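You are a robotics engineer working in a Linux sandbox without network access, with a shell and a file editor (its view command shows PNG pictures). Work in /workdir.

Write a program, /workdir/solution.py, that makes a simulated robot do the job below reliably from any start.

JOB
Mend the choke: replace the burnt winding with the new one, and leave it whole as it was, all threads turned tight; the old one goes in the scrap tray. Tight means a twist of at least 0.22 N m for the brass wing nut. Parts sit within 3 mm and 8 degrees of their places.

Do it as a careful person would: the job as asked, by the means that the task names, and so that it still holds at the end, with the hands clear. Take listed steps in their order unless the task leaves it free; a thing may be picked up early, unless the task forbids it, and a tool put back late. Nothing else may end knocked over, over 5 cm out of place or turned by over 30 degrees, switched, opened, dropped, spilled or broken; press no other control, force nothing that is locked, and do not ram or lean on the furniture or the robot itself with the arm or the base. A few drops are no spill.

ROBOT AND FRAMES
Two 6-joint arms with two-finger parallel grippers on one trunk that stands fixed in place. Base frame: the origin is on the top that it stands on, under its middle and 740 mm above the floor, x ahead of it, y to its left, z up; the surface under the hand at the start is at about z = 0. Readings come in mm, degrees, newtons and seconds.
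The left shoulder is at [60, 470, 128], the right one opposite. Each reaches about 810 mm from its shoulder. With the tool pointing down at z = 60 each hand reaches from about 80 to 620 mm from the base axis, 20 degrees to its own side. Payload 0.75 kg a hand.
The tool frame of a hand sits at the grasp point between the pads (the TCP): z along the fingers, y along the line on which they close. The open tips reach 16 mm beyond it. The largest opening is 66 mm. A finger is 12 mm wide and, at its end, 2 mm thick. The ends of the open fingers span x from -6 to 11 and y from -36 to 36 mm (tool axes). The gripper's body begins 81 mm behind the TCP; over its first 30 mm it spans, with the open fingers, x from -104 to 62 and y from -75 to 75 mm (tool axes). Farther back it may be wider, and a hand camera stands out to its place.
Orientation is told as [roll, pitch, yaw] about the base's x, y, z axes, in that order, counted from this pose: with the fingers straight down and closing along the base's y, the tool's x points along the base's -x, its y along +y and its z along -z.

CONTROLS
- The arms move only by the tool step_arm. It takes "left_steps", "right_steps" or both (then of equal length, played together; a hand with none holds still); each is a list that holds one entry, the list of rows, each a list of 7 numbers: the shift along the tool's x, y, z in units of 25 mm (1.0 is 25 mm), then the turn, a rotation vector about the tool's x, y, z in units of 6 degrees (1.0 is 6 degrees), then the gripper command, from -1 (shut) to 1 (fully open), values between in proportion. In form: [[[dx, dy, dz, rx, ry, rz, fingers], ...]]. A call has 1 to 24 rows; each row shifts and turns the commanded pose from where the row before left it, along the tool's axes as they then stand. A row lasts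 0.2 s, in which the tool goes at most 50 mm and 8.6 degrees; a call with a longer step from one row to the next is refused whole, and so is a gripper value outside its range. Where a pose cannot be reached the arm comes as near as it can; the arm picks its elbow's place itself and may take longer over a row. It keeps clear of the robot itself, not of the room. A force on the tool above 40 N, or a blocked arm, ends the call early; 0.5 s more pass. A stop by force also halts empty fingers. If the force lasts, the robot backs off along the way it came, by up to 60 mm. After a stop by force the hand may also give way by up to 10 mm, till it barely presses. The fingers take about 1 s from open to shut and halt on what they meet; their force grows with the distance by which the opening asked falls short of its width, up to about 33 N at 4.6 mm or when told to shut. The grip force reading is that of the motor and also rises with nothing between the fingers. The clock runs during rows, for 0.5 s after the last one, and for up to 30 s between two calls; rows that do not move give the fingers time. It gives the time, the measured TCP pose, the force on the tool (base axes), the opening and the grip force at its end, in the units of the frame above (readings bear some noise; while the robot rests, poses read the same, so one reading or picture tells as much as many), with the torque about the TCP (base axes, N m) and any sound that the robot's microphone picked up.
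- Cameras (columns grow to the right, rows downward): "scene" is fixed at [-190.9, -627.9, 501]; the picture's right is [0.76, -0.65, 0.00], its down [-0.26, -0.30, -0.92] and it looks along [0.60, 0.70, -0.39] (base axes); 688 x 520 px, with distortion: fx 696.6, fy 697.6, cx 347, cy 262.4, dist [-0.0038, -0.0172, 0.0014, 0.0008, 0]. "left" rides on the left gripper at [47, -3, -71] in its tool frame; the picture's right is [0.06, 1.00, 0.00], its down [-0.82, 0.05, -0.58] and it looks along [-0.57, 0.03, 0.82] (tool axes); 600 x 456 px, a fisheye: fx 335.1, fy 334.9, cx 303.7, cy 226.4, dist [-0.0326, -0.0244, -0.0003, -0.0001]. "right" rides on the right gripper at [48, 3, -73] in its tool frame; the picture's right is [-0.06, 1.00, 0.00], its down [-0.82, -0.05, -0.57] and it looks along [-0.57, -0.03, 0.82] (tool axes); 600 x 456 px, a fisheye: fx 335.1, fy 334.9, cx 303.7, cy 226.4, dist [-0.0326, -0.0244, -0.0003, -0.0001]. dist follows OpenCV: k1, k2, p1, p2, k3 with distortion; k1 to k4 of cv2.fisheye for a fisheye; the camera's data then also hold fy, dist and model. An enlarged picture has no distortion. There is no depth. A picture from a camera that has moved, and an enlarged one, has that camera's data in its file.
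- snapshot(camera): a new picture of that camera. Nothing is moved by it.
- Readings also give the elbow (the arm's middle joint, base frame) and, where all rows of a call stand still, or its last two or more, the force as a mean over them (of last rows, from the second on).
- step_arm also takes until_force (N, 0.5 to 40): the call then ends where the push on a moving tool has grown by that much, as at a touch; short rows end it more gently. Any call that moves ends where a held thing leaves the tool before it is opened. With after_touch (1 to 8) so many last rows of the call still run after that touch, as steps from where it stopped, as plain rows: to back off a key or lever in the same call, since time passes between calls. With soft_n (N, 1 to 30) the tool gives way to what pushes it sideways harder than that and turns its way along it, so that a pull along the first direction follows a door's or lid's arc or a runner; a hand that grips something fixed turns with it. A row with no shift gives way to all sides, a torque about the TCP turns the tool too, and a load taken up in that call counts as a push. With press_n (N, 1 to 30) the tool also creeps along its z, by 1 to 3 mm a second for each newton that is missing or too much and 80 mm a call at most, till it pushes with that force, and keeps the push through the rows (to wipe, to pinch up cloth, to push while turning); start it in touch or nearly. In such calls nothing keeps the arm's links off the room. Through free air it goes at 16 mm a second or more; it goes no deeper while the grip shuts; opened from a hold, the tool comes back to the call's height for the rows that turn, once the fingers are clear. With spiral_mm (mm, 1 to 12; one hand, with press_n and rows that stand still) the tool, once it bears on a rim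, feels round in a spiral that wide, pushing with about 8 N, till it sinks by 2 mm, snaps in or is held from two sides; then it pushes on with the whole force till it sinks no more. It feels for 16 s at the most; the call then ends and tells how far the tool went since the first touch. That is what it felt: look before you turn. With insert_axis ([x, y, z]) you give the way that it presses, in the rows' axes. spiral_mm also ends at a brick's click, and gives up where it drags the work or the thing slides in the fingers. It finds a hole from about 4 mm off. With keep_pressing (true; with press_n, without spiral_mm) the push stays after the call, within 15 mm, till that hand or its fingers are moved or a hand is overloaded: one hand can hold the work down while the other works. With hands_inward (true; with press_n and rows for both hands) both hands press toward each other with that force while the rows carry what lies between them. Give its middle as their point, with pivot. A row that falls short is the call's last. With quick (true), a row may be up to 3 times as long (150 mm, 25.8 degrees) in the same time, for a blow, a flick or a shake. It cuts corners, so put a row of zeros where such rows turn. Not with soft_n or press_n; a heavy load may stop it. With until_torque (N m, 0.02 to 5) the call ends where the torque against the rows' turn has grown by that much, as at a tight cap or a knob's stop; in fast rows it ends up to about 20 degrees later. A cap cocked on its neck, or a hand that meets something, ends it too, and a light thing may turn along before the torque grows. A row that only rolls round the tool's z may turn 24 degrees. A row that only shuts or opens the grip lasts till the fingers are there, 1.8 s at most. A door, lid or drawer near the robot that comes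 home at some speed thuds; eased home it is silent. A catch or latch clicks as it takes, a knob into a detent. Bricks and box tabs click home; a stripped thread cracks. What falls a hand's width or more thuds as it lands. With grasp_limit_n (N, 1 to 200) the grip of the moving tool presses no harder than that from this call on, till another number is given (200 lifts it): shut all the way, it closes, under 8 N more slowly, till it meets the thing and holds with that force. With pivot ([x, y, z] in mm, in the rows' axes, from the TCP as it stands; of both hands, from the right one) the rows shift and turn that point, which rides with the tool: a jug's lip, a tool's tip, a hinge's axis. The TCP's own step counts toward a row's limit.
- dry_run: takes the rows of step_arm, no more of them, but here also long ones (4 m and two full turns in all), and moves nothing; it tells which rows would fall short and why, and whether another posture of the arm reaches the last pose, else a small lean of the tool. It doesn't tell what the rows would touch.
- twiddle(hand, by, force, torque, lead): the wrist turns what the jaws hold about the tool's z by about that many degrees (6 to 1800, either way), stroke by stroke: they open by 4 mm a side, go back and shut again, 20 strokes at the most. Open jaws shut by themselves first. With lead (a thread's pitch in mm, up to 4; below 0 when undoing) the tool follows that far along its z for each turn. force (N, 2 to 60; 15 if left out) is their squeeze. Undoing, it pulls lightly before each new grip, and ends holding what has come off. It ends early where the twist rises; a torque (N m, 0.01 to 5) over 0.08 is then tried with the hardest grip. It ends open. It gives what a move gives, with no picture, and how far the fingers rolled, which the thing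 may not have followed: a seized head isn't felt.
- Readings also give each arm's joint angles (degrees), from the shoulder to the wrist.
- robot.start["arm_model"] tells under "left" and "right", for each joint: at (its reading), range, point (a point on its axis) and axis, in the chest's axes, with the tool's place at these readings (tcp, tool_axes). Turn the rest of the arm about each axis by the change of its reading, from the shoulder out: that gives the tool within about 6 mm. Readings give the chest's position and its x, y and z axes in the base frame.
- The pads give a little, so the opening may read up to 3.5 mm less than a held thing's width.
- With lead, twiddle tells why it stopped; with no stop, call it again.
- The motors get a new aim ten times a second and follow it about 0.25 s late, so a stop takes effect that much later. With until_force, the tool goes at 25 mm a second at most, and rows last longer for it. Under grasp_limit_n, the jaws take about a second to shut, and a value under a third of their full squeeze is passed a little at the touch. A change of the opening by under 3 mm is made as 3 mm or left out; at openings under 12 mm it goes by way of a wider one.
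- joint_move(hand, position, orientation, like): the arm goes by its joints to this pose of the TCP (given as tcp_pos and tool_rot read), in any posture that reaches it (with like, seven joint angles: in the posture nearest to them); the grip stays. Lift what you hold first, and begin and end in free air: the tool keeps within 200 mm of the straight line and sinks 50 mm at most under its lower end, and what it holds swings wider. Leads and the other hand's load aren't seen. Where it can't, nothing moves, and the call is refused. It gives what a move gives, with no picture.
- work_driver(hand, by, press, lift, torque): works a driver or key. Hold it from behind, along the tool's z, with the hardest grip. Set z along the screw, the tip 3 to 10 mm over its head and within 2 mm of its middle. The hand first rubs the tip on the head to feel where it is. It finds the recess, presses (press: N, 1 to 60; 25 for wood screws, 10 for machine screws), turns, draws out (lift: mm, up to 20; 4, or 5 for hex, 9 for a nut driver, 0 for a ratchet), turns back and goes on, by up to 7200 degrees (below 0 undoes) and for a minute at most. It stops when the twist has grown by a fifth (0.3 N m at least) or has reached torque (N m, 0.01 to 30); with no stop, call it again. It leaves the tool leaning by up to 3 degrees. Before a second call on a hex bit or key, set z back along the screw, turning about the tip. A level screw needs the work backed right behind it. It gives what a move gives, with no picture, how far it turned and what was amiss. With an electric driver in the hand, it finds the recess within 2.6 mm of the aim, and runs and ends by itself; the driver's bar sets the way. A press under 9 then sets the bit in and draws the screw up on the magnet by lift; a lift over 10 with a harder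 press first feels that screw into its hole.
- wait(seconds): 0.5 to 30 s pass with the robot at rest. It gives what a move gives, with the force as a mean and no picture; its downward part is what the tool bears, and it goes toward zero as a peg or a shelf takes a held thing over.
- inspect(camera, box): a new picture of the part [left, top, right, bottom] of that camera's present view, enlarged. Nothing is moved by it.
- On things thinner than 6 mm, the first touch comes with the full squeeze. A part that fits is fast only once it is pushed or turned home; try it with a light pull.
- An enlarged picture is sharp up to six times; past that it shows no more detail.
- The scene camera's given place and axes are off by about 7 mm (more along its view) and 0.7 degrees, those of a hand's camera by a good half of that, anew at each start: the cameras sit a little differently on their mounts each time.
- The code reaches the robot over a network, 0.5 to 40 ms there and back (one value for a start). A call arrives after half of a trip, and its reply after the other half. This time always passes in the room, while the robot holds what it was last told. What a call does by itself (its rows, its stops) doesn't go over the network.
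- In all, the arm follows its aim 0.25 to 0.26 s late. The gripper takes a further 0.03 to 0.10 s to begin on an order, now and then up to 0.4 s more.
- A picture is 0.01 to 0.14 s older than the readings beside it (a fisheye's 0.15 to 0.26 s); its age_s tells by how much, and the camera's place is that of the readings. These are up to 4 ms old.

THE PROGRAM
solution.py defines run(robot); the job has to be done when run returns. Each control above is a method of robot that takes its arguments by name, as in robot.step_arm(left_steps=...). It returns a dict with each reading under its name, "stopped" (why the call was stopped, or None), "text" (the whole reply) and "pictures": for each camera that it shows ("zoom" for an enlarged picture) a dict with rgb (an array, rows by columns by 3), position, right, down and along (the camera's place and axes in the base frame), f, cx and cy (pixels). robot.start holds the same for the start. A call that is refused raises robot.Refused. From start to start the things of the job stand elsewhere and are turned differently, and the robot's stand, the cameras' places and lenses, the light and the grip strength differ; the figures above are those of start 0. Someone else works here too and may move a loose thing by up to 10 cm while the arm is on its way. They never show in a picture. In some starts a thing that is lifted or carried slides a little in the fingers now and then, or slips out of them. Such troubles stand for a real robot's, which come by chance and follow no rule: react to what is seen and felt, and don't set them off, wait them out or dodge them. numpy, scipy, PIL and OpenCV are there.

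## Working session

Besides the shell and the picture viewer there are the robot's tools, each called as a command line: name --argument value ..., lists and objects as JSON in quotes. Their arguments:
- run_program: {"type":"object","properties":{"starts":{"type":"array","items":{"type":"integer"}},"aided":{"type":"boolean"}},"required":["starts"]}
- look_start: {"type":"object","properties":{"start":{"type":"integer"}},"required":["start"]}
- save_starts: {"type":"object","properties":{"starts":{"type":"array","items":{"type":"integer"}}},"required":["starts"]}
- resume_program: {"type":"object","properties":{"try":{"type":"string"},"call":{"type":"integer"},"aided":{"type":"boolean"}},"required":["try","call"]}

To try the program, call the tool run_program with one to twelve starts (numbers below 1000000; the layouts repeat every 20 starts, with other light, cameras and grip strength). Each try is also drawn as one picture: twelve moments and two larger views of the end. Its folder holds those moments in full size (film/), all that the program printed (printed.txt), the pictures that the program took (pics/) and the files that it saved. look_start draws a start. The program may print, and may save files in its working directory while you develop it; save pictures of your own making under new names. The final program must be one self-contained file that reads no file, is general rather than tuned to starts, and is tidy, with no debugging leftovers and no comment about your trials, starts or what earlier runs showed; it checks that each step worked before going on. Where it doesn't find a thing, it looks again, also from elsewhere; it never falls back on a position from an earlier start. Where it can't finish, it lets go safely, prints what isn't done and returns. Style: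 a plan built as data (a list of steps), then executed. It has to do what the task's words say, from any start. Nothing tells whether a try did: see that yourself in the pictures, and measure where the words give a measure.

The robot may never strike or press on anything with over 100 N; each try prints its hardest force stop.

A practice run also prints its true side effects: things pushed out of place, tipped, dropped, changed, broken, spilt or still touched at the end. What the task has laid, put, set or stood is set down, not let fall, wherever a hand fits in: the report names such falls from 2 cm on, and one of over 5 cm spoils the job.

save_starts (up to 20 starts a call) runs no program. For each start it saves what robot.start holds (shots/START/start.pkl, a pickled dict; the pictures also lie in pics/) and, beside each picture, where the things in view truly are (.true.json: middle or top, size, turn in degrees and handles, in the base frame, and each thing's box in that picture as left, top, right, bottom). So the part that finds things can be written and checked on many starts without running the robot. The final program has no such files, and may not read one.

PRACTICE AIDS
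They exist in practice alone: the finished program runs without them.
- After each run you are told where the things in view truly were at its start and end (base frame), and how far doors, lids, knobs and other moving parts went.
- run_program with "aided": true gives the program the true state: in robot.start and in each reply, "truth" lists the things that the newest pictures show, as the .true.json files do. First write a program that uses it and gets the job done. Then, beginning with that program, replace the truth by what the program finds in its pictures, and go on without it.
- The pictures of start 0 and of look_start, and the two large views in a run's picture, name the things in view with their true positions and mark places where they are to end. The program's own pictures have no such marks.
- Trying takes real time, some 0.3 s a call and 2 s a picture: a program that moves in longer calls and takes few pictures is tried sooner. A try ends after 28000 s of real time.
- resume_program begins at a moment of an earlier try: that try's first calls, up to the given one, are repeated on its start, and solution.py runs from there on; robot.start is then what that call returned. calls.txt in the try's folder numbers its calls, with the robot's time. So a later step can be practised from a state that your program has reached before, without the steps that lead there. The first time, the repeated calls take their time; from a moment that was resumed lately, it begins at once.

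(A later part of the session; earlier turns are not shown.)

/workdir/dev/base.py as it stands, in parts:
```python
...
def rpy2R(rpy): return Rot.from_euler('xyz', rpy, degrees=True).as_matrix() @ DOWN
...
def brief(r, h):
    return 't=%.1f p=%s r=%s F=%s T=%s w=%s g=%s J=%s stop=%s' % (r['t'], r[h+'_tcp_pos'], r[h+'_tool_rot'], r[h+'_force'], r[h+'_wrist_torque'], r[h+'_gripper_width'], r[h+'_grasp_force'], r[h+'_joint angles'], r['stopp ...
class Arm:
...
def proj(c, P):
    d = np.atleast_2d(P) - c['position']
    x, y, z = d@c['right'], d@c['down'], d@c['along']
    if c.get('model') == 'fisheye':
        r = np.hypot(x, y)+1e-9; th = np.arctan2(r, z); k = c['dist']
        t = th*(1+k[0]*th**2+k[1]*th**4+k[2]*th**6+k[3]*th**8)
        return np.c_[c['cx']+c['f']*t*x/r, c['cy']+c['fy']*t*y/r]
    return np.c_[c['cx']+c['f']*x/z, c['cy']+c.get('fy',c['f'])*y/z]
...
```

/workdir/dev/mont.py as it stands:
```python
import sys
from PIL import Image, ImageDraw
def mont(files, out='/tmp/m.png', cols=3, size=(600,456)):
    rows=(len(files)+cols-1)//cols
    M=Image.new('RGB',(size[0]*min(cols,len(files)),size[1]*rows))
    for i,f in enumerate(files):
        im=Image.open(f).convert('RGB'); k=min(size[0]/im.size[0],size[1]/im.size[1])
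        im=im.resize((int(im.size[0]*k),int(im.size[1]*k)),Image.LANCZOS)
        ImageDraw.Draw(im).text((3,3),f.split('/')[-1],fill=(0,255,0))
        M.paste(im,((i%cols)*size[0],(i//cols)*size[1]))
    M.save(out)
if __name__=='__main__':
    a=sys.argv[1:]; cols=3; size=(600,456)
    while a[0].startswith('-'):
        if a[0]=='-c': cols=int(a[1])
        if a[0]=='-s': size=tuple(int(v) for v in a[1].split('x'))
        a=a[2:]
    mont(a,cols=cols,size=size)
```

```bash
cd /workdir/runs/004_start3; python3 - <<'EOF'
import pickle, numpy as np, sys
sys.path.insert(0,'/workdir/dev')
from base import *
np.set_printoptions(precision=1,suppress=True,linewidth=200)
D=pickle.load(open('log.pkl','rb'))
for e in D['log'][:58]:
    h=e['h'];r=e['r']
    print(e['tag'],e['cp'],np.array(r[h+'_tcp_pos'])-e['cp'],r[h+'_tool_rot'],r[h+'_force'],r[h+'_wrist_torque'])
EOF
grep -n "^right" printed.txt | head -12 | cut -c1-230
```

```text
start [259.2 131.1 300.7] [0. 0. 0.] [0.6, 0.3, 0.0] [-0.4, -0.6, -0.7] [-0.05, 0.0, -0.01]
start [ 331.3 -125.5  256.6] [0. 0. 0.] [-0.6, 0.5, 0.0] [-0.1, 0.4, 0.2] [-0.02, -0.04, 0.01]
hold0 [259.2 131.1 300.7] [-0.2  0.   0. ] [0.6, 0.4, 0.0] [0.3, -3.4, 2.5] [0.05, 0.02, 0.02]
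go [370. 156. 185.] [-1.4 -1.3  6.4] [-0.5, -0.3, 0.1] [1.4, -1.3, 5.4] [0.2, 0.2, 0.03]
wait [370. 156. 185.] [-0.6 -0.6  4.8] [-0.4, -0.3, 0.1] [-0.2, -1.8, 3.9] [0.18, 0.2, 0.03]
wait [370. 156. 185.] [-0.5 -0.5  4. ] [-0.3, -0.2, 0.1] [-0.9, 0.0, 3.3] [0.14, 0.13, 0.02]
wait [370. 156. 185.] [-0.5  0.   3.3] [-0.3, -0.1, 0.1] [-1.1, 0.1, 1.6] [0.09, 0.12, 0.03]
st0 [372. 156. 185.] [-2.4  0.   2.8] [-0.2, -0.1, 0.1] [-6.2, 4.9, -1.4] [0.02, 0.0, 0.02]
st0 [374. 156. 185.] [-1.9  0.1  1.4] [-0.2, 0.0, 0.1] [-9.0, 8.6, -5.4] [-0.23, -0.19, -0.02]
st0 [376. 156. 185.] [-2.6  0.6  1.3] [-0.1, 0.0, 0.1] [-10.0, 7.2, -5.2] [-0.21, -0.23, 0.02]
st0 [378. 156. 185.] [-2.4  0.3  2.4] [-0.2, -0.1, 0.1] [-8.9, 9.1, -5.8] [-0.21, -0.21, 0.03]
st0 [380. 156. 185.] [-2.1  0.4  2.3] [-0.2, -0.1, 0.1] [-8.0, 8.7, -5.4] [-0.2, -0.19, 0.03]
st0 [382. 156. 185.] [-1.5  0.4  1.6] [-0.2, 0.0, 0.1] [-9.7, 8.1, -5.2] [-0.18, -0.19, 0.03]
st0 [380. 156. 185.] [0.6 0.4 1.7] [-0.2, 0.0, 0.0] [-5.1, 4.0, -2.4] [-0.15, -0.21, 0.0]
st0 [378. 156. 185.] [2.1 0.1 1.4] [-0.1, 0.0, 0.1] [4.7, -3.6, 4.9] [0.11, 0.14, 0.0]
st0 [376. 156. 185.] [ 2.3  0.3 -0.4] [0.1, 0.3, 0.1] [7.0, -5.1, 3.7] [0.2, 0.22, 0.0]
st0 [374. 156. 185.] [ 2.  -0.1 -2.5] [0.3, 0.5, 0.1] [6.9, -6.0, 4.2] [0.2, 0.18, -0.02]
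st0 [372. 156. 185.] [ 2.7 -0.2 -4.3] [0.5, 0.7, 0.1] [8.6, -7.5, 4.4] [0.23, 0.2, -0.04]
st0 [370. 156. 185.] [ 3.5  0.  -6.1] [0.7, 0.8, 0.1] [7.8, -8.0, 3.9] [0.22, 0.16, 0.0]
st0 [368. 156. 185.] [ 3.1 -0.2 -9.2] [0.9, 1.1, 0.1] [10.2, -9.3, 3.2] [0.19, 0.19, -0.03]
st0 [366. 156. 185.] [ 2.4 -0.6 -9.8] [1.0, 1.1, 0.1] [9.3, -8.7, 2.7] [0.14, 0.17, -0.03]
st0 [364. 156. 185.] [ 2.5 -0.5 -9.8] [1.0, 1.1, 0.1] [9.9, -10.2, 3.0] [0.22, 0.18, 0.02]
st0 [362. 156. 185.] [ 2.5 -0.4 -9.4] [0.8, 1.2, 0.1] [9.6, -9.4, 3.2] [0.22, 0.16, -0.03]
st0 [360. 156. 185.] [ 2.6  0.1 -8.8] [0.7, 1.1, 0.0] [11.1, -8.8, 3.4] [0.22, 0.16, 0.05]
st0 [358. 156. 185.] [ 2.8 -0.6 -9.4] [0.7, 1.1, 0.1] [10.1, -9.3, 3.6] [0.24, 0.14, 0.02]
st0 [360. 156. 185.] [ 0.4 -0.3 -9. ] [0.7, 1.1, 0.1] [3.0, -3.5, -1.5] [0.09, 0.03, 0.01]
st0 [362. 156. 185.] [-1.5 -0.5 -8.7] [0.7, 1.1, 0.0] [-3.8, 3.0, -5.7] [-0.08, -0.15, 0.01]
st0 [364. 156. 185.] [-1.2  0.2 -6.5] [0.4, 0.9, 0.0] [-5.1, 4.1, -5.0] [-0.11, -0.24, 0.03]
st0 [366. 156. 185.] [-1.4  0.3 -4.5] [0.2, 0.7, 0.0] [-5.9, 5.1, -5.2] [-0.18, -0.24, 0.04]
st0 [368. 156. 185.] [-1.7  0.4 -1.9] [0.0, 0.5, 0.1] [-6.3, 6.1, -5.0] [-0.17, -0.25, 0.02]
st0 [370. 156. 185.] [-1.6  0.   0.8] [-0.3, 0.2, 0.1] [-7.7, 7.7, -5.2] [-0.13, -0.2, 0.03]
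st1 [370. 158. 185.] [-0.6 -1.1  0.7] [-0.3, 0.2, 0.1] [-3.6, 2.0, -1.2] [-0.03, -0.08, 0.0]
st1 [370. 160. 185.] [ 0.4 -1.4  0.2] [-0.2, 0.3, 0.1] [4.4, -5.5, 3.4] [0.14, 0.06, 0.01]
st1 [370. 162. 185.] [ 0.  -1.7 -2.1] [0.1, 0.5, 0.1] [5.3, -6.3, 3.6] [0.18, 0.17, -0.02]
st1 [370. 164. 185.] [ 0.2 -2.1 -3.8] [0.2, 0.7, 0.1] [6.6, -7.8, 3.2] [0.24, 0.12, 0.0]
st1 [370. 166. 185.] [ 0.4 -2.3 -6.1] [0.5, 1.0, 0.0] [7.8, -7.7, 4.1] [0.24, 0.2, 0.0]
st1 [370. 168. 185.] [ 1.4 -2.4 -6.7] [0.5, 1.0, 0.0] [7.9, -8.6, 3.1] [0.23, 0.17, 0.0]
st1 [370. 166. 185.] [ 1.4 -0.4 -6.8] [0.5, 1.0, 0.0] [5.3, -4.6, 1.4] [0.18, 0.1, -0.01]
st1 [370. 164. 185.] [ 1.   1.2 -6.7] [0.5, 1.0, 0.1] [0.7, -0.8, -2.2] [0.13, 0.05, -0.01]
st1 [370. 162. 185.] [ 0.6  2.6 -6.4] [0.4, 0.9, 0.1] [-2.3, 3.9, -3.9] [0.08, -0.05, -0.06]
st1 [370. 160. 185.] [ 0.3  2.7 -5.2] [0.2, 0.7, 0.1] [-4.8, 5.3, -5.7] [-0.11, -0.15, -0.04]
st1 [370. 158. 185.] [-0.1  3.1 -3.8] [0.1, 0.6, 0.1] [-5.9, 5.8, -5.0] [-0.08, -0.15, -0.02]
st1 [370. 156. 185.] [-0.1  2.6 -0.4] [-0.2, 0.3, 0.1] [-8.2, 8.0, -5.5] [-0.17, -0.21, 0.0]
st1 [370. 154. 185.] [-0.4  2.3  1.3] [-0.4, 0.1, 0.1] [-7.4, 9.1, -5.1] [-0.17, -0.23, 0.02]
st1 [370. 152. 185.] [-0.7  2.5  1.1] [-0.4, 0.1, 0.1] [-7.6, 8.7, -5.6] [-0.2, -0.23, -0.03]
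st1 [370. 150. 185.] [-0.7  2.3  1.8] [-0.4, 0.1, 0.1] [-8.6, 9.1, -4.5] [-0.19, -0.2, -0.06]
st1 [370. 148. 185.] [-0.4  2.9  1.6] [-0.4, 0.1, 0.1] [-8.6, 9.2, -4.8] [-0.19, -0.19, 0.01]
st1 [370. 146. 185.] [0.1 1.8 1.1] [-0.4, 0.1, 0.0] [-8.1, 9.2, -4.5] [-0.22, -0.2, -0.04]
st1 [370. 144. 185.] [-0.4  2.1  1.8] [-0.4, 0.1, 0.0] [-7.7, 8.8, -5.1] [-0.21, -0.18, -0.01]
st1 [370. 146. 185.] [-0.5  0.   1.9] [-0.4, 0.1, 0.0] [-3.8, 4.1, -1.5] [-0.09, -0.13, 0.0]
st1 [370. 148. 185.] [ 0.  -1.5  1.9] [-0.4, 0.1, 0.0] [0.1, -0.4, 1.2] [-0.02, -0.03, 0.05]
st1 [370. 150. 185.] [ 0.5 -2.9  1.2] [-0.3, 0.2, 0.0] [4.2, -5.2, 4.0] [0.09, 0.06, 0.06]
st1 [370. 152. 185.] [ 0.9 -2.3 -0.7] [-0.1, 0.5, 0.0] [4.7, -5.8, 4.9] [0.17, 0.14, 0.01]
st1 [370. 154. 185.] [ 1.3 -2.  -3.4] [0.2, 0.7, 0.1] [6.1, -7.6, 3.4] [0.17, 0.15, 0.02]
st1 [370. 156. 185.] [ 0.8 -2.5 -5.4] [0.4, 0.9, 0.1] [8.7, -9.1, 3.3] [0.23, 0.18, 0.03]
st2 [370. 156. 188.] [ 1.2 -2.1 -8.6] [0.5, 1.0, 0.1] [5.8, -5.9, 0.0] [0.01, -0.01, 0.01]
st2 [370. 156. 191.] [  0.6  -1.3 -11.5] [0.7, 1.2, 0.1] [0.6, -0.8, -3.6] [-0.15, -0.23, 0.0]
st2 [370. 156. 194.] [ -0.6   0.  -13.8] [1.0, 1.5, 0.1] [-0.3, 0.3, -5.8] [-0.15, -0.22, 0.03]
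2:right cmd [ 300. -300.  250.] [0. 0. 0.] t=3.1 p=[301.4, -297.9, 247.7] r=[-0.1, 0.6, 0.1] F=[6.7, 4.7, 4.5] T=[-0.1, 0.23, 0.01] w=65.9 g=0.1 J=[35.3, -11.5, 0.0, 98.9, 0.3, 93.1, 35.2] stop=None
97:right cmd [357.2  57.5 228.3] [-2.4 -2.6 11.2] t=124.7 p=[344.0, -31.8, 237.1] r=[-1.4, -2.1, 8.1] F=[-3.6, -5.1, -1.8] T=[0.22, -0.07, 0.01] w=65.9 g=0.1 J=[58.0, 46.6, 0.0, 14.2, -2.8, 118.8, 48.6] stop=None
98:right cmd [384.4  20.7 186.2] [  0.9   0.5 -38.1] t=126.8 p=[368.9, -65.6, 175.8] r=[-0.7, 1.0, -40.4] F=[11.3, 15.5, 3.6] T=[-0.24, 0.06, -0.02] w=65.9 g=0.0 J=[52.2, 32.8, 0.0, 51.9, 1.1, 96.0, 92.7] stop=None
99:right cmd [380.5  80.9 194.4] [  3.2   1.3 -15.7] t=128.1 p=[367.9, -12.6, 201.5] r=[3.6, 1.8, -20.2] F=[-4.1, -5.6, -1.4] T=[0.16, -0.16, -0.06] w=65.9 g=0.2 J=[55.1, 50.4, 0.0, 14.5, 2.9, 112.0, 76.5] stop=None
100:right cmd [388.   46.5 207.6] [ 3.5 -3.5 16.9] t=129.9 p=[372.1, -45.2, 197.0] r=[3.1, -1.7, 12.8] F=[11.3, 16.2, 5.3] T=[-0.23, 0.18, -0.02] w=65.9 g=0.1 J=[53.2, 35.2, 0.0, 43.8, 1.3, 97.8, 40.5] stop=None
101:right cmd [360.3 143.8 182.2] [-0.8  3.3 58.1] t=131.4 p=[363.8, -16.0, 206.3] r=[2.2, -1.7, 26.1] F=[-6.5, -9.0, -3.5] T=[0.21, -0.05, -0.02] w=65.9 g=0.1 J=[55.8, 48.4, 0.0, 17.3, 1.2, 111.8, 30.0] stop=None
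102:right cmd [340.5  45.7 183.9] [-2.3  2.  27.5] t=133.1 p=[296.6, -89.0, 185.4] r=[1.4, 0.2, -3.9] F=[7.6, 12.0, 3.2] T=[-0.17, 0.19, 0.02] w=65.9 g=0.0 J=[57.8, 17.0, 0.0, 75.3, 0.9, 86.6, 61.6] stop=None
103:right cmd [387.2   2.8 223.2] [ -1.2  -0.7 -79.3] t=136.7 p=[312.6, -150.5, 222.7] r=[-0.7, 3.9, -110.5] F=[5.1, 7.1, 0.7] T=[0.2, -0.14, 0.01] w=65.9 g=0.0 J=[50.7, 6.9, 0.0, 82.5, 1.9, 87.1, 161.2] stop=None
104:right cmd [364.4 155.8 218.8] [ -2.3   3.6 -34.4] t=138.7 p=[366.6, -27.3, 242.5] r=[2.3, 6.7, -70.2] F=[-3.9, -6.0, -1.2] T=[0.11, -0.15, -0.09] w=65.9 g=0.1 J=[53.7, 45.9, 0.0, 14.8, 4.6, 113.5, 126.1] stop=None
105:right cmd [384.1  71.9 197.2] [-1.8 -3.2 89.1] t=142.7 p=[333.7, -100.5, 199.1] r=[-1.5, -7.4, 53.3] F=[7.4, 10.4, 3.8] T=[-0.19, 0.17, -0.02] w=65.9 g=0.1 J=[54.2, 14.8, 0.0, 76.2, -1.6, 81.7, 1.0] stop=None
106:right cmd [384.  126.2 213.4] [ 4.3  2.5 82.5] t=144.0 p=[363.1, -60.9, 234.5] r=[4.8, -3.3, 47.1] F=[-11.8, -12.9, -8.7] T=[0.14, -0.19, -0.05] w=65.9 g=0.1 J=[51.7, 31.4, 0.0, 43.0, 4.7, 101.8, 5.5] stop=None
107:right cmd [383.   24.5 187.1] [ 2.1 -3.3 30.6] t=146.2 p=[306.8, -137.9, 187.1] r=[5.9, -5.4, -5.1] F=[6.7, 8.4, 2.8] T=[-0.16, 0.18, -0.02] w=65.9 g=0.1 J=[54.1, 5.7, 0.0, 91.1, -1.6, 75.4, 59.2] stop=None
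```

```bash
cd /workdir; cat > dev/kin.py <<'EOF'
import numpy as np
from scipy.spatial.transform import Rotation as Rot
from base import rpy2R, R2rpy
IDX=[0,1,3,4,5,6]
def rv(v): return Rot.from_rotvec(v).as_matrix()
class Kin:
    def __init__(s, m, chest=(0,0,128.)):
        s.q0=np.radians(np.array(m['at'])[IDX]); s.pt=np.array(m['point'])[IDX]+chest
        s.ax=np.array(m['axis'])[IDX]; s.ax/=np.linalg.norm(s.ax,axis=1)[:,None]
        s.p=np.array(m['tcp'])+chest; s.R=Rot.from_matrix(np.array(m['tool_axes']).T).as_matrix()
    def fk(s,q,full=False):
        R=np.eye(3); t=np.zeros(3); A=[];P=[]
        for a,p,d in zip(s.ax,s.pt,q-s.q0):
            A.append(R@a); P.append(R@p+t)
            Rj=rv(a*d); t=t+R@(p-Rj@p); R=R@Rj
        p=R@s.p+t; A=np.array(A);P=np.array(P)
        J=np.vstack([np.cross(A,p-P).T,A.T])
        if full: return p,R@s.R,J,A,P
        return p,R@s.R,J
    def ik(s,p,R,q):
        q=q.copy()
        for i in range(30):
            p1,R1,J=s.fk(q); e=np.r_[p-p1,Rot.from_matrix(R@R1.T).as_rotvec()]
            d=np.linalg.solve(J,e); q+=d*min(1,0.3/max(1e-9,abs(d).max()))
            if abs(d).max()<1e-7: break
        return q
EOF
cd runs/004_start3; python3 - <<'EOF'
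import pickle, numpy as np, sys
sys.path.insert(0,'/workdir/dev')
from base import *; from kin import *
np.set_printoptions(precision=2,suppress=True,linewidth=200)
D=pickle.load(open('log.pkl','rb'))
K=Kin(D['model']['left'])
E=[];T=[];Q=[];tags=[];RES=[]
for e in D['log']:
    h=e['h'];r=e['r']
    if h!='left': continue
    q=np.radians(np.array(r[h+'_joint angles'])[IDX])
    p,R,J=K.fk(q)
    RES.append(np.r_[p-r[h+'_tcp_pos'],np.degrees(Rot.from_matrix(R@rpy2R(r[h+'_tool_rot']).T).as_rotvec())])
    qm=K.ik(np.array(r[h+'_tcp_pos']),rpy2R(r[h+'_tool_rot']),q)
    qc=K.ik(e['cp'],e['cR'],q)
    tau=J[:3].T@np.array(r[h+'_force'])/1000+J[3:].T@np.array(r[h+'_wrist_torque'])
    E.append(np.degrees(qc-qm));T.append(tau);Q.append(np.degrees(qm));tags.append(e['tag'])
    if e['tag'] in('rand','start','wait','go','hold0'): print(e['tag'],Q[-1],E[-1],tau)
RES=np.array(RES);print(RES.mean(0),RES.std(0))
E=np.array(E);T=np.array(T)
import matplotlib; matplotlib.use('Agg'); import matplotlib.pyplot as plt
f,a=plt.subplots(2,3,figsize=(13,7))
for j in range(6):
    m=np.array([t.startswith('st') and t!='start' for t in tags])
    a.flat[j].plot(E[m,j],T[m,j],'.-',lw=.3); a.flat[j].plot(E[~m,j],T[~m,j],'r.'); a.flat[j].grid()
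plt.tight_layout();plt.savefig('/tmp/p.png',dpi=90)
EOF
```

```text
start [ 59.57   9.49  63.79  -0.01 107.42  59.52] [0. 0. 0. 0. 0. 0.] [ 0.26  0.29  0.12  0.15 -0.11 -0.01]
hold0 [ 59.55   9.51  63.76   0.08 107.48  59.53] [ 0.02 -0.02  0.02 -0.09 -0.06 -0.01] [ 0.56 -0.4  -1.01  0.27 -0.56  0.02]
go [45.54 15.89 75.85  0.17 87.73 45.6 ] [-0.19  0.47  0.53 -0.14 -0.43 -0.28] [-0.07 -1.98 -1.75 -0.01 -0.11  0.03]
wait [45.44 15.97 76.04  0.1  87.53 45.49] [-0.08  0.4   0.33 -0.07 -0.23 -0.18] [ 0.59 -1.38 -1.15  0.3   0.03  0.03]
wait [45.42 16.08 76.04  0.1  87.57 45.48] [-0.06  0.29  0.34 -0.07 -0.27 -0.16] [ 0.26 -1.3  -0.67  0.12  0.31  0.02]
wait [45.34 16.06 76.2   0.17 87.5  45.39] [ 0.02  0.31  0.18 -0.14 -0.2  -0.08] [ 0.28 -0.61 -0.15  0.17  0.32  0.03]
rand [ 56.38  46.98  24.9   -5.06 109.84 -32.21] [ 0.15  1.26 -2.11 -0.1   1.07 -0.2 ] [-0.23  2.8   3.94  0.07  3.57 -0.04]
rand [ 49.95  30.6   52.21  -1.88 104.05 127.58] [-0.   -1.78  0.6  -0.08 -0.15  0.4 ] [ 0.27 -0.78 -3.44  0.02 -2.88 -0.05]
rand [ 54.27  49.5   13.82  -4.78 119.99  65.57] [  3.25   1.87  -0.32   1.15  -4.46 -67.29] [-0.07 -0.5   0.23 -0.06  0.89  0.07]
rand [61.   29.88 60.15 -2.9  94.26 65.39] [ -5.7    3.31  -9.94   0.89   3.46 -78.03] [ 0.05 -0.85 -4.16 -0.1  -3.12  0.02]
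rand [ 59.34  26.17  59.6   -1.16  94.9  175.  ] [ -6.7   18.19 -39.32   3.84  20.49 -34.72] [ 0.34  1.28 -0.58  0.17 -1.23 -0.  ]
rand [ 59.75  26.24  64.4   -4.49  90.78 129.84] [ -5.86  11.79 -23.73   2.62  10.88 -36.49] [-0.36 -1.43 -2.06 -0.29 -0.82 -0.01]
rand [61.76  7.6  86.24 -5.23 87.48 66.43] [-13.86   9.59 -19.03   3.9    6.79 -44.27] [ 0.4  -0.36 -3.5   0.07 -2.4   0.04]
rand [ 60.83  25.01  64.27  -5.4   88.89 160.6 ] [ -6.45  11.44 -23.24   4.89  10.67 -36.08] [-0.17  1.42  3.99  0.16  2.66 -0.03]
rand [66.44  9.86 85.24 -9.19 86.74 50.46] [-14.47   3.92 -11.47   5.05   1.71 -45.32] [ 0.18 -0.08 -3.3  -0.11 -2.25  0.04]
rand [ 63.41  39.29  39.59  -8.19 103.56 144.21] [ -4.21  13.17 -28.85   2.57  12.35 -34.3 ] [-0.39  2.67  4.48  0.1   3.37  0.03]
rand [ 60.64  33.28  56.53  -2.22  89.86 104.78] [ -4.95  10.72 -26.3    4.64  14.62 -34.01] [ 0.42 -1.47 -4.14  0.16 -2.96  0.06]
rand [62.48  9.3  89.48 -2.71 87.1  21.94] [-13.34   7.62 -16.34  -0.1    6.36 -43.98] [ 0.01 -0.63 -3.52 -0.03 -2.18  0.03]
rand [58.85  7.08 90.97  1.23 85.61 74.52] [-13.1   12.32 -22.8    0.43  11.69 -42.18] [-0.06 -0.35 -3.19 -0.04 -1.85  0.01]
rand [56.84 21.88 65.34 -0.37 92.97 85.68] [ -6.41  23.34 -44.19   2.63  22.75 -34.82] [ 0.26  1.44  3.94  0.12  2.43 -0.04]
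rand [ 62.71  10.99  84.04  -6.6   83.61 170.64] [-12.52   7.73 -16.9    6.07   6.06 -42.66] [ 0.26 -0.57 -3.63 -0.09 -2.26 -0.03]
rand [ 53.84   4.78  98.03   3.3   76.53 148.21] [-12.33  16.67 -28.27   2.51  15.53 -41.43] [ 0.05 -0.38 -3.57  0.11 -2.04 -0.01]
rand [ 64.13   4.65  89.38  -4.51  88.53 152.3 ] [-15.3    9.05 -16.65   1.92   5.61 -45.66] [-0.72  0.74  3.03 -0.17  1.43 -0.02]
rand [55.99  4.71 94.    1.1  80.04 92.58] [-12.3   16.3  -26.12   2.64  13.38 -41.75] [-0.22 -1.19 -1.94 -0.09 -0.62  0.04]
rand [65.17  8.5  86.83 -6.52 81.05 11.08] [-13.75   7.07 -14.04   7.33   5.38 -44.52] [-0.14  0.75  3.24  0.22  2.17  0.03]
rand [61.24 16.69 71.79 -7.64 87.92 12.45] [ -9.43  12.24 -22.94   6.46   8.95 -38.84] [-0.35  1.56  3.93  0.21  2.21 -0.02]
[ 0.03 -0.01  0.   -0.   -0.01  0.01] [0.23 0.23 0.31 0.04 0.05 0.05]Traceback (most recent call last):
  File "<stdin>", line 21, in <module>
ModuleNotFoundError: No module named 'matplotlib'
```

```bash
cd /workdir; cat > dev/plot.py <<'EOF'
import numpy as np, cv2
COL=[(200,0,0),(0,0,220),(0,150,0),(0,140,200),(160,0,160),(0,0,0)]
def plots(panels, out='/tmp/p.png', cols=3, W=420, H=280):
    rows=(len(panels)+cols-1)//cols
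    M=np.full((rows*H,cols*W,3),255,np.uint8)
    for i,(title,series) in enumerate(panels):
        im=M[(i//cols)*H:(i//cols+1)*H,(i%cols)*W:(i%cols+1)*W]
        X=np.concatenate([np.ravel(s[0]) for s in series]);Y=np.concatenate([np.ravel(s[1]) for s in series])
        x0,x1,y0,y1=X.min(),X.max()+1e-9,Y.min(),Y.max()+1e-9
        f=lambda x,y:(int(45+(x-x0)/(x1-x0)*(W-60)),int(H-22-(y-y0)/(y1-y0)*(H-42)))
        for t in np.linspace(0,1,5):
            x=x0+t*(x1-x0);y=y0+t*(y1-y0)
            cv2.line(im,f(x,y0),f(x,y1),(225,225,225));cv2.line(im,f(x0,y),f(x1,y),(225,225,225))
            cv2.putText(im,'%.3g'%x,(f(x,y0)[0]-15,H-6),0,.36,(0,0,0));cv2.putText(im,'%.3g'%y,(1,f(x0,y)[1]+4),0,.36,(0,0,0))
        cv2.putText(im,title,(50,13),0,.45,(0,0,0))
        for k,s in enumerate(series):
            P=[f(x,y) for x,y in zip(s[0],s[1])]
            for p in P: cv2.circle(im,p,2,COL[k%6],-1)
            if len(s)>2:
                for a,b in zip(P,P[1:]): cv2.line(im,a,b,COL[k%6])
    cv2.imwrite(out,M)
EOF
cd runs/004_start3; python3 - <<'EOF'
import pickle, numpy as np, sys
sys.path.insert(0,'/workdir/dev')
from base import *; from kin import *; from plot import *
np.set_printoptions(precision=2,suppress=True,linewidth=200)
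D=pickle.load(open('log.pkl','rb'))
K=Kin(D['model']['left'])
E=[];T=[];Q=[];QC=[]
for e in D['log']:
    h=e['h'];r=e['r']
    if h!='left' or e['tag'] in('rand','start','hold0'): continue
    q=np.radians(np.array(r[h+'_joint angles'])[IDX])
    p,R,J=K.fk(q)
    qm=K.ik(np.array(r[h+'_tcp_pos']),rpy2R(r[h+'_tool_rot']),q)
    qc=K.ik(e['cp'],e['cR'],q)
    tau=np.r_[(J[:3].T@np.array(r[h+'_force'])/1000)[:3],(J[3:].T@np.array(r[h+'_wrist_torque']))[3:]]
    E.append(np.degrees(qc-qm));T.append(tau);Q.append(np.degrees(qm));QC.append(np.degrees(qc))
E=np.array(E);T=np.array(T);Q=np.array(Q);QC=np.array(QC);n=np.arange(len(E))
plots([('j%d err vs tau'%j,[(E[:,j],T[:,j],1)]) for j in range(6)]+[('j%d cmd(blue), meas'%j,[(n,QC[:,j],1),(n,Q[:,j],1)]) for j in range(6)])
EOF
```

```text
(no output)
```

View /tmp/p.png

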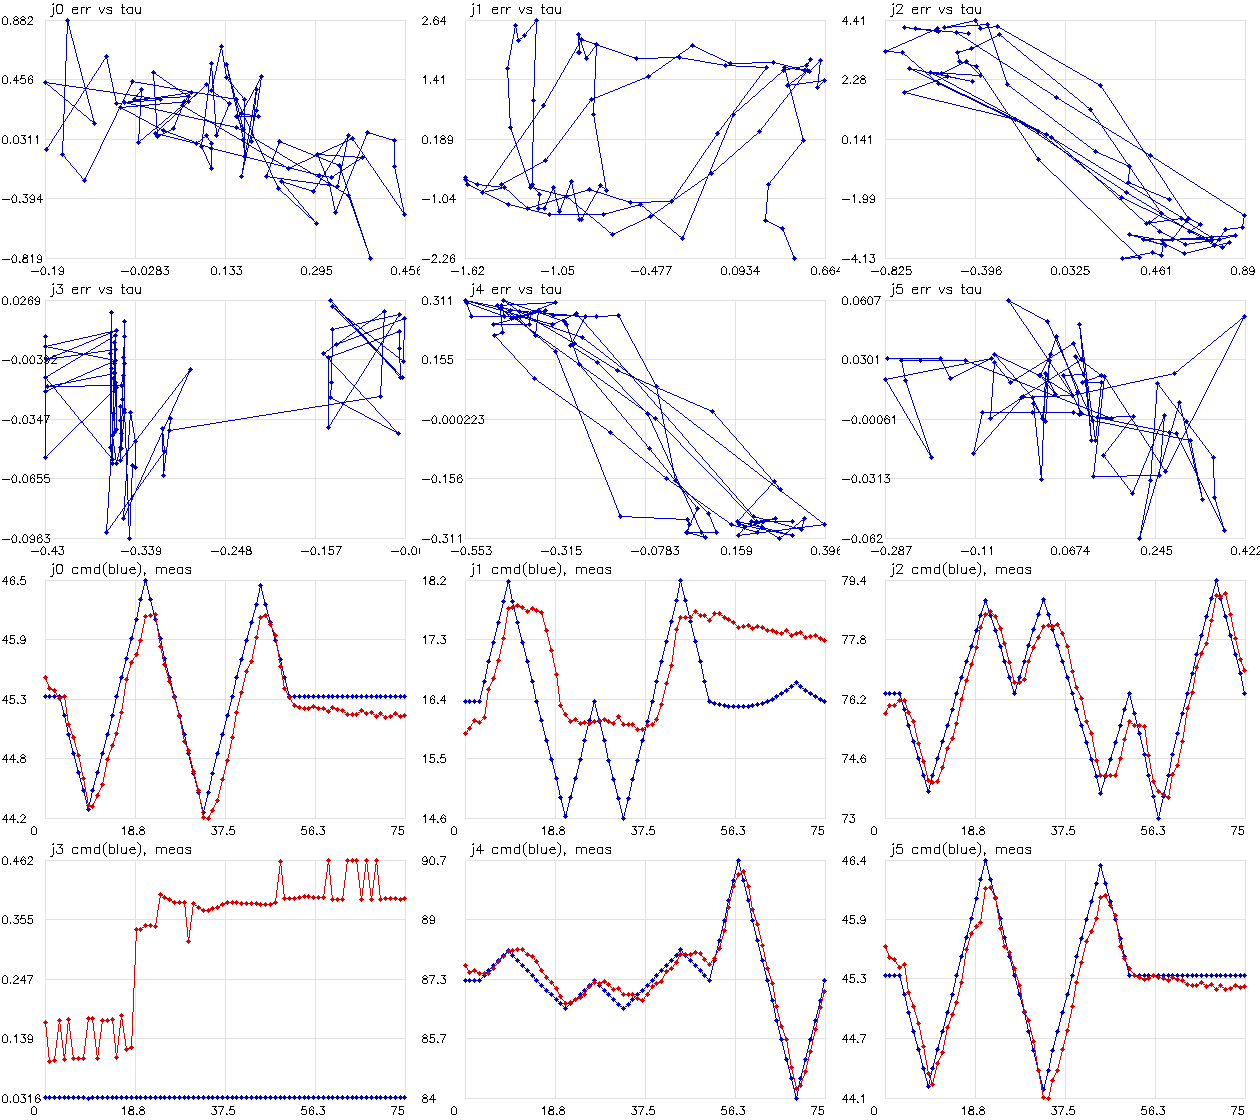

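```bash
cd /workdir
cat > dev/vis.py <<'EOF'
import math
import numpy as np, cv2
from scipy.spatial import ConvexHull
from scipy.spatial.transform import Rotation as Rot

def frame(p=(0,0,0), R=None, yaw=None):
    T = np.eye(4); T[:3,3] = p
    if yaw is not None: R = Rot.from_euler('z', yaw, degrees=True).as_matrix()
    if R is not None: T[:3,:3] = R
    return T
def inv(T):
    return frame(-T[:3,:3].T @ T[:3,3], T[:3,:3].T)
def apply(T, P): return P @ T[:3,:3].T + T[:3,3]
def twist(d): return frame(d[:3], Rot.from_rotvec(d[3:], degrees=True).as_matrix())
def untwist(T): return np.r_[T[:3,3], Rot.from_matrix(T[:3,:3]).as_rotvec(degrees=True)]

def rect(a, b, r=0.0, at=(0,0)):
    if r == 0: P = [(a/2,b/2),(-a/2,b/2),(-a/2,-b/2),(a/2,-b/2)]
    else:
        P = []
        for k,(sx,sy) in enumerate([(1,1),(-1,1),(-1,-1),(1,-1)]):
            for t in np.radians(np.linspace(0,90,5)+90*k):
                P.append((sx*(a/2-r)+r*math.cos(t), sy*(b/2-r)+r*math.sin(t)))
    return np.array(P)+at
def disc(r, at=(0,0), n=24):
    t = np.arange(n)*2*np.pi/n
    return np.c_[np.cos(t), np.sin(t)]*r*1.004+at
def ring(P, z): return np.c_[P, np.full(len(P), z)]

class Solid:
    def __init__(s, points, weight=1.0):
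        points = np.asarray(points, float)
        hull = ConvexHull(points)
        eq = hull.equations
        s.planes = np.unique(eq.round(5), axis=0)
        E = []
        for i, nb in enumerate(hull.neighbors):
            for k, j in enumerate(nb):
                c = eq[i,:3] @ eq[j,:3]
                if j > i and c < 0.99999:
                    a, b = np.delete(hull.simplices[i], k)
                    E.append(np.r_[points[a], points[b], eq[i,:3], eq[j,:3], c < 0.8, weight])
        s.edges = np.array(E)
def prism(P, z0, z1, weight=1.0): return Solid(np.vstack([ring(P,z0), ring(P,z1)]), weight)
def rim(P, z, up=1, weight=1.0):
    A = ring(P, z); n = np.tile([0,0,up,0,0,up,1,weight], (len(A),1))
    return np.c_[A, np.roll(A,1,0), n]
class Shape:
    def __init__(s, solids, rims=()):
        s.edges = np.vstack([x.edges for x in solids]+list(rims))
        s.edges = s.edges[s.edges[:,13] > 0]
        s.planes = np.vstack([x.planes for x in solids])
        s.first = np.cumsum([0]+[len(x.planes) for x in solids])[:-1]
    def hides(s, eye, P, grow=0.0):
        d0 = s.planes[:,:3] @ eye + s.planes[:,3] - grow
        d1 = P @ s.planes[:,:3].T + s.planes[:,3] - grow
        t = d0/(d0-d1+1e-12)
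        enter = np.where(d0 > 0, np.where(d1 < 0, t, 9.0), 0.0)
        leave = np.where((d0 <= 0) & (d1 > 0), t, 1.0)
        return (np.maximum.reduceat(enter, s.first, 1) < np.minimum.reduceat(leave, s.first, 1)).any(1)

class View:
    def __init__(s, pic):
        s.pic = pic
        s.f = np.array([pic['f'], pic.get('fy', pic['f'])]); s.c = np.array([pic['cx'], pic['cy']])
        s.model = pic.get('model'); s.dist = np.array(pic.get('dist', [0]*5), float)
        s.T = frame(pic['position'], Rot.from_matrix(np.c_[pic['right'], pic['down'], pic['along']]).as_matrix())
        s.rgb = np.ascontiguousarray(pic['rgb'])
        s.img = cv2.GaussianBlur(s.rgb.astype(np.float32), (0,0), 0.7)
        s.h, s.w = s.rgb.shape[:2]
    def project(s, P):
        x, y, z = P[...,0], P[...,1], P[...,2]; k = s.dist
        if s.model == 'fisheye':
            r = np.hypot(x, y)+1e-9; th = np.arctan2(r, z); t2 = th*th
            m = th*(1+t2*(k[0]+t2*(k[1]+t2*(k[2]+t2*k[3]))))/r
            m = np.where(th < 1.3, m, 1e3)
            u = np.stack([x*m, y*m], -1)
        else:
            z = np.maximum(z, 1.0); x, y = x/z, y/z; r2 = np.minimum(x*x+y*y, 1.0)
            m = 1+r2*(k[0]+r2*(k[1]+r2*k[4]))
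            u = np.stack([x*m+2*k[2]*x*y+k[3]*(r2+2*x*x), y*m+k[2]*(r2+2*y*y)+2*k[3]*x*y], -1)
        return u*s.f+s.c
    def rays(s, U):
        u = (np.asarray(U, float)-s.c)/s.f
        d = np.c_[u, np.ones(len(u))]
        if s.model == 'fisheye':
            r = np.hypot(*u.T)+1e-9; th = r.copy(); k = s.dist
            for i in range(8): t2 = th*th; th = r/(1+t2*(k[0]+t2*(k[1]+t2*(k[2]+t2*k[3]))))
            d = np.c_[u*(np.sin(th)/r)[:,None], np.cos(th)]
        return d/np.linalg.norm(d, axis=1)[:,None]
    def inside(s, U, m=4):
        ok = (U[...,0] > m) & (U[...,0] < s.w-1-m) & (U[...,1] > m) & (U[...,1] < s.h-1-m)
        if s.model == 'fisheye': ok &= np.linalg.norm((U-s.c)/s.f, axis=-1) < 0.93
        return ok

def pieces(view, shape, T, others=(), px=10.0):
    """T: shape in camera frame; others: (shape, T in camera frame, grow)."""
    eye = inv(T)[:3,3]; E = shape.edges
    f1 = ((eye-E[:,:3])*E[:,6:9]).sum(1) > 0; f2 = ((eye-E[:,:3])*E[:,9:12]).sum(1) > 0
    E = E[(f1 != f2) | (f1 & (E[:,12] > 0))]
    A, B = E[:,:3], E[:,3:6]
    mid = (A+B)/2-eye
    L = np.linalg.norm(np.cross(B-A, mid), axis=1)/(mid*mid).sum(1)*view.f[0]
    n = np.clip(np.round(L/px), 1, 80).astype(int)
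    i = np.repeat(np.arange(len(E)), n); k = np.arange(len(i))-np.repeat(np.cumsum(n)-n, n)
    H = (B-A)[i]/n[i,None]/2; P = A[i]+H*(2*k[:,None]+1); W = E[i,13]*np.minimum(1, (L/n)[i]/px)
    ok = view.inside(view.project(apply(T, P))) & (W > 0.03)
    P, H, W = P[ok], H[ok], W[ok]
    Q = P+(eye-P)/np.linalg.norm(eye-P, axis=1)[:,None]*0.8
    ok = ~shape.hides(eye, Q, -0.05)
    for sh, To, grow in others:
        M = inv(To) @ T
        ok[ok] = ~sh.hides(apply(M, eye), apply(M, Q[ok]), grow)
    return P[ok], H[ok], W[ok]

def measure(view, T, P, H, reach):
    U = view.project(apply(T, P)); t = view.project(apply(T, P+H))-U
    N = np.c_[-t[:,1], t[:,0]]/(np.linalg.norm(t, axis=1)[:,None]+1e-9)
    s = np.arange(-reach-2, reach+3.0)
    G = U[:,None,None]+t[:,None,None]*np.linspace(-.8,.8,5)[:,None,None]+N[:,None,None]*s[:,None]
    G = G.reshape(len(U), -1, 2).astype(np.float32)
    prof = cv2.remap(view.img, G, None, cv2.INTER_LINEAR, borderMode=cv2.BORDER_REPLICATE).reshape(len(U),5,-1,3).mean(1)
    d = (prof[:,2:]-prof[:,:-2])/2; lum = d.mean(2, keepdims=True)
    g = np.sqrt(lum[...,0]**2+2*((d-lum)**2).sum(2))
    a, b, c = g[:,:-2], g[:,1:-1], g[:,2:]
    rel = b/(prof[:,2:-2].mean(2)+40)
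    strength = np.where((b >= a) & (b > c), rel**2/(rel**2+0.03**2), 0)
    at = s[2:-2]+0.5*(a-c)/np.minimum(a-2*b+c, -1e-6)*(strength > 0)
    return U, N, at, strength

def refine(views, shape, T0, pivot, sigma, others=(), start=None, spread=(6,3,1.5,0.8)):
    """shape's pose in the camera frame; prior T0 with sigma in pivot's axes."""
    d = np.zeros(6) if start is None else start.copy()
    M = inv(pivot) @ T0
    info0 = np.diag(1/np.asarray(sigma, float)**2)
    for sp in spread:
        T = pivot @ twist(d) @ M; data = []
        for v in views:
            P, H, W = pieces(v, shape, T, others)
            if len(P) < 3: continue
            U, N, at, st = measure(v, T, P, H, int(2.5*sp+2))
            J = np.stack([((v.project(apply(pivot @ twist(d+e*0.01) @ M, P))-U)*N).sum(1)/0.01 for e in np.eye(6)], 1)
            data.append((J, at, st, W))
        if not data: return T, d, 0.0, info0
        J, at, st, W = [np.concatenate(x) for x in zip(*data)]
        x = np.zeros(6)
        for it in range(5):
            r = at-(J @ x)[:,None]
            p = st*np.exp(-0.5*(r/sp)**2); tot = p.sum(1)
            w = W*tot/(tot+0.15)/sp**2; y = (p*at).sum(1)/(tot+1e-9)
            info = (J.T*w) @ J+info0
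            x = np.linalg.solve(info, (J.T*w) @ y-info0 @ d)
        d = d+x
    score = (W*(st*np.exp(-0.5*((at-(J@x)[:,None])/1.0)**2)).max(1)).sum()/W.sum()
    return pivot @ twist(d) @ M, d, score, info

def draw(view, items, others=(), scale=1, col=(0,255,0)):
    im = cv2.resize(view.rgb, None, fx=scale, fy=scale, interpolation=cv2.INTER_CUBIC)
    for sh, T in items:
        P, H, W = pieces(view, sh, T, others)
        A = (view.project(apply(T, P-H*.4))+.5)*scale-.5; B = (view.project(apply(T, P+H*.4))+.5)*scale-.5
        for a, b in zip(A, B): cv2.line(im, tuple((a*16).astype(int)), tuple((b*16).astype(int)), col, 1, cv2.LINE_AA, 4)
    return im
def load(path):
    import json
    from PIL import Image
    p = json.load(open(path[:-4]+'.json')); p['rgb'] = np.array(Image.open(path).convert('RGB'))
    return View(p)
def save(im, path='/tmp/o.png'): cv2.imwrite(path, im[...,::-1])
EOF
cat > dev/model.py <<'EOF'
from vis import *
def winding(x=0,z=0):
    at=(x,0)
    return [prism(rect(46,48,3,at),z,z+2),prism(rect(46,48,3,at),z+44,z+46),prism(rect(42,44,7,at),z+2,z+44,0),prism(rect(42.6,44.6,7,at),z+17,z+29)]
def core(full=True):
    S=[prism(rect(204,84),0,3)]+winding(-52,26)+winding(52,26)
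    S+=[prism(disc(3,(x,0),16),3,127) for x in(-86,86)]
    if full: S+=winding(0,26)+[prism(rect(126,24),74,96),prism(rect(192,20,3),96,105)]+[prism(disc(8,(x,0)),105,114) for x in(-86,86)]
    return Shape(S)
EOF
cat > /tmp/t.py <<'EOF'
import sys; sys.path.insert(0,'/workdir/dev')
from model import *
np.set_printoptions(precision=2,suppress=True,linewidth=200)
d='/workdir/runs/003_start3/pics/'
V=[load(d+'%03d_zoom.png'%i) for i in (1,2,3)]
C=core(); W=frame([370,70,0],yaw=-90)
T0=inv(V[0].T)@W
best=None
piv=frame(T0[:3,3])
for dx in range(-15,16,5):
  for dy in range(-15,16,5):
    r=refine(V[:1],C,T0,piv,[15,15,10,1,1,1],start=np.array([dx,dy,0,0,0,0.]),spread=(8,4,2,1))
    if best is None or r[2]>best[2]: best=r
print(best[1:3])
r=refine(V,C,T0,piv,[15,15,10,1,1,1],start=best[1],spread=(3,2,1,1)); print(r[1:3])
save(np.vstack([draw(V[1],[(C,r[0])],scale=2),draw(V[2],[(C,r[0])],scale=2)]))
EOF
time python3 /tmp/t.py
```

```text
(array([-7.83,  2.03, -0.44, -0.04, -0.29,  0.53]), np.float64(0.657105937982478))
(array([-7.97,  2.18,  0.62,  0.11, -0.21,  0.59]), np.float64(0.632385095267904))
real	0m3.750s
user	0m6.221s
sys	0m0.681s
```

View /tmp/o.png

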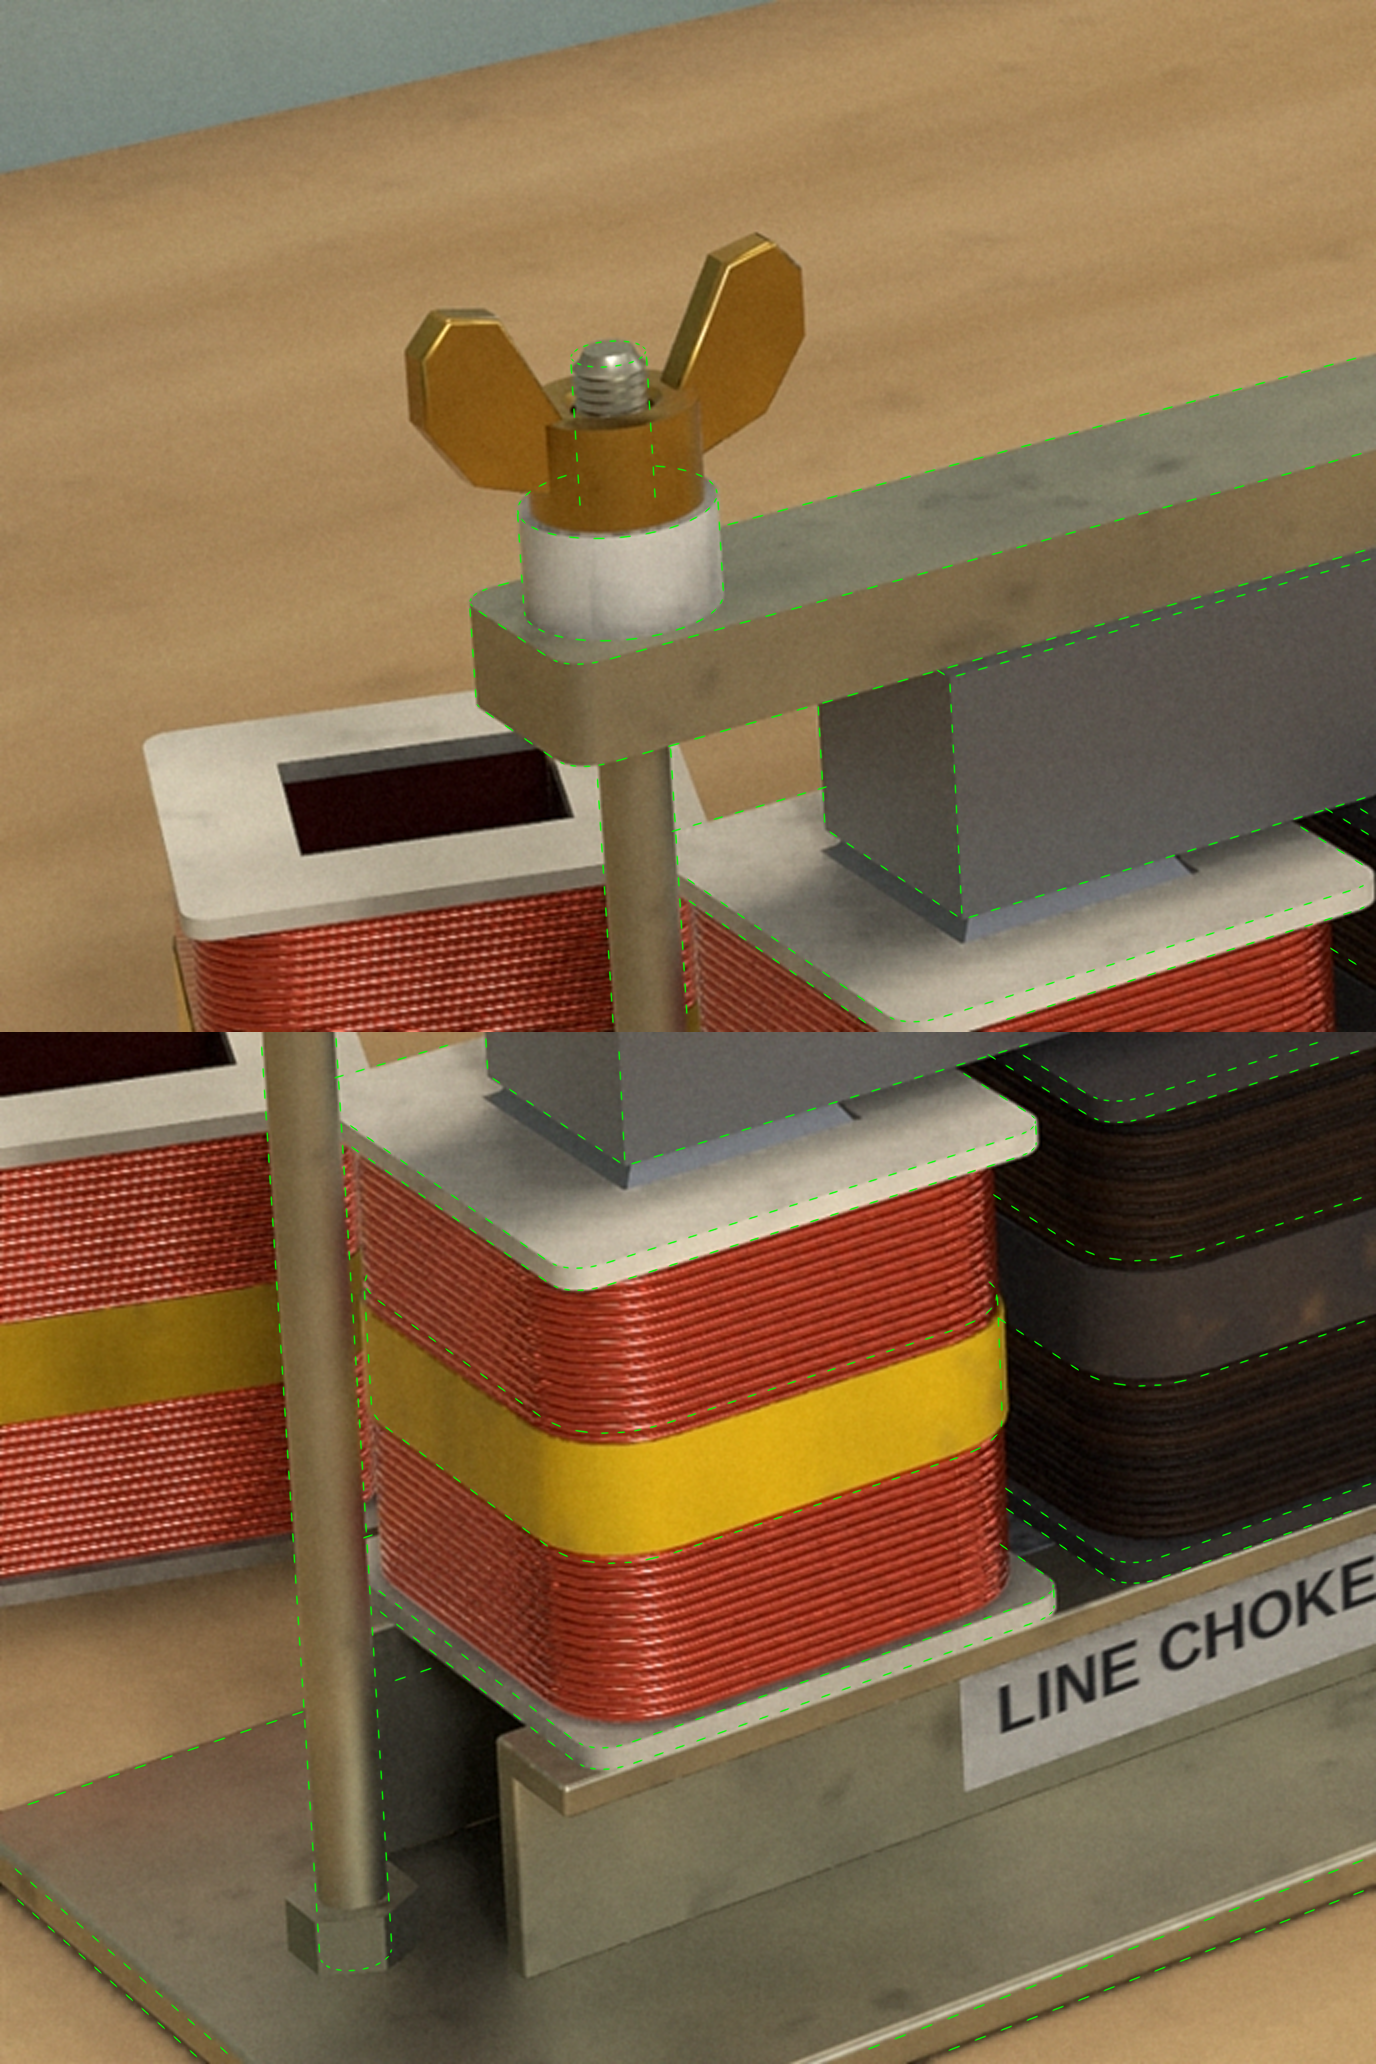

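```bash
cd /workdir; cat > /tmp/t.py <<'EOF'
import sys; sys.path.insert(0,'/workdir/dev')
from model import *
a=load('/workdir/runs/002_start8/pics/011_left.png').rgb[140:456]
b=load('/workdir/runs/002_start8/pics/024_left.png').rgb[140:456]
im=np.vstack([a,b]); im=(255*(im/255.)**0.55).astype(np.uint8)
im=cv2.resize(im,None,fx=2.5,fy=2.5,interpolation=cv2.INTER_CUBIC)
save(im)
EOF
python3 /tmp/t.py
```

```text
(no output)
```

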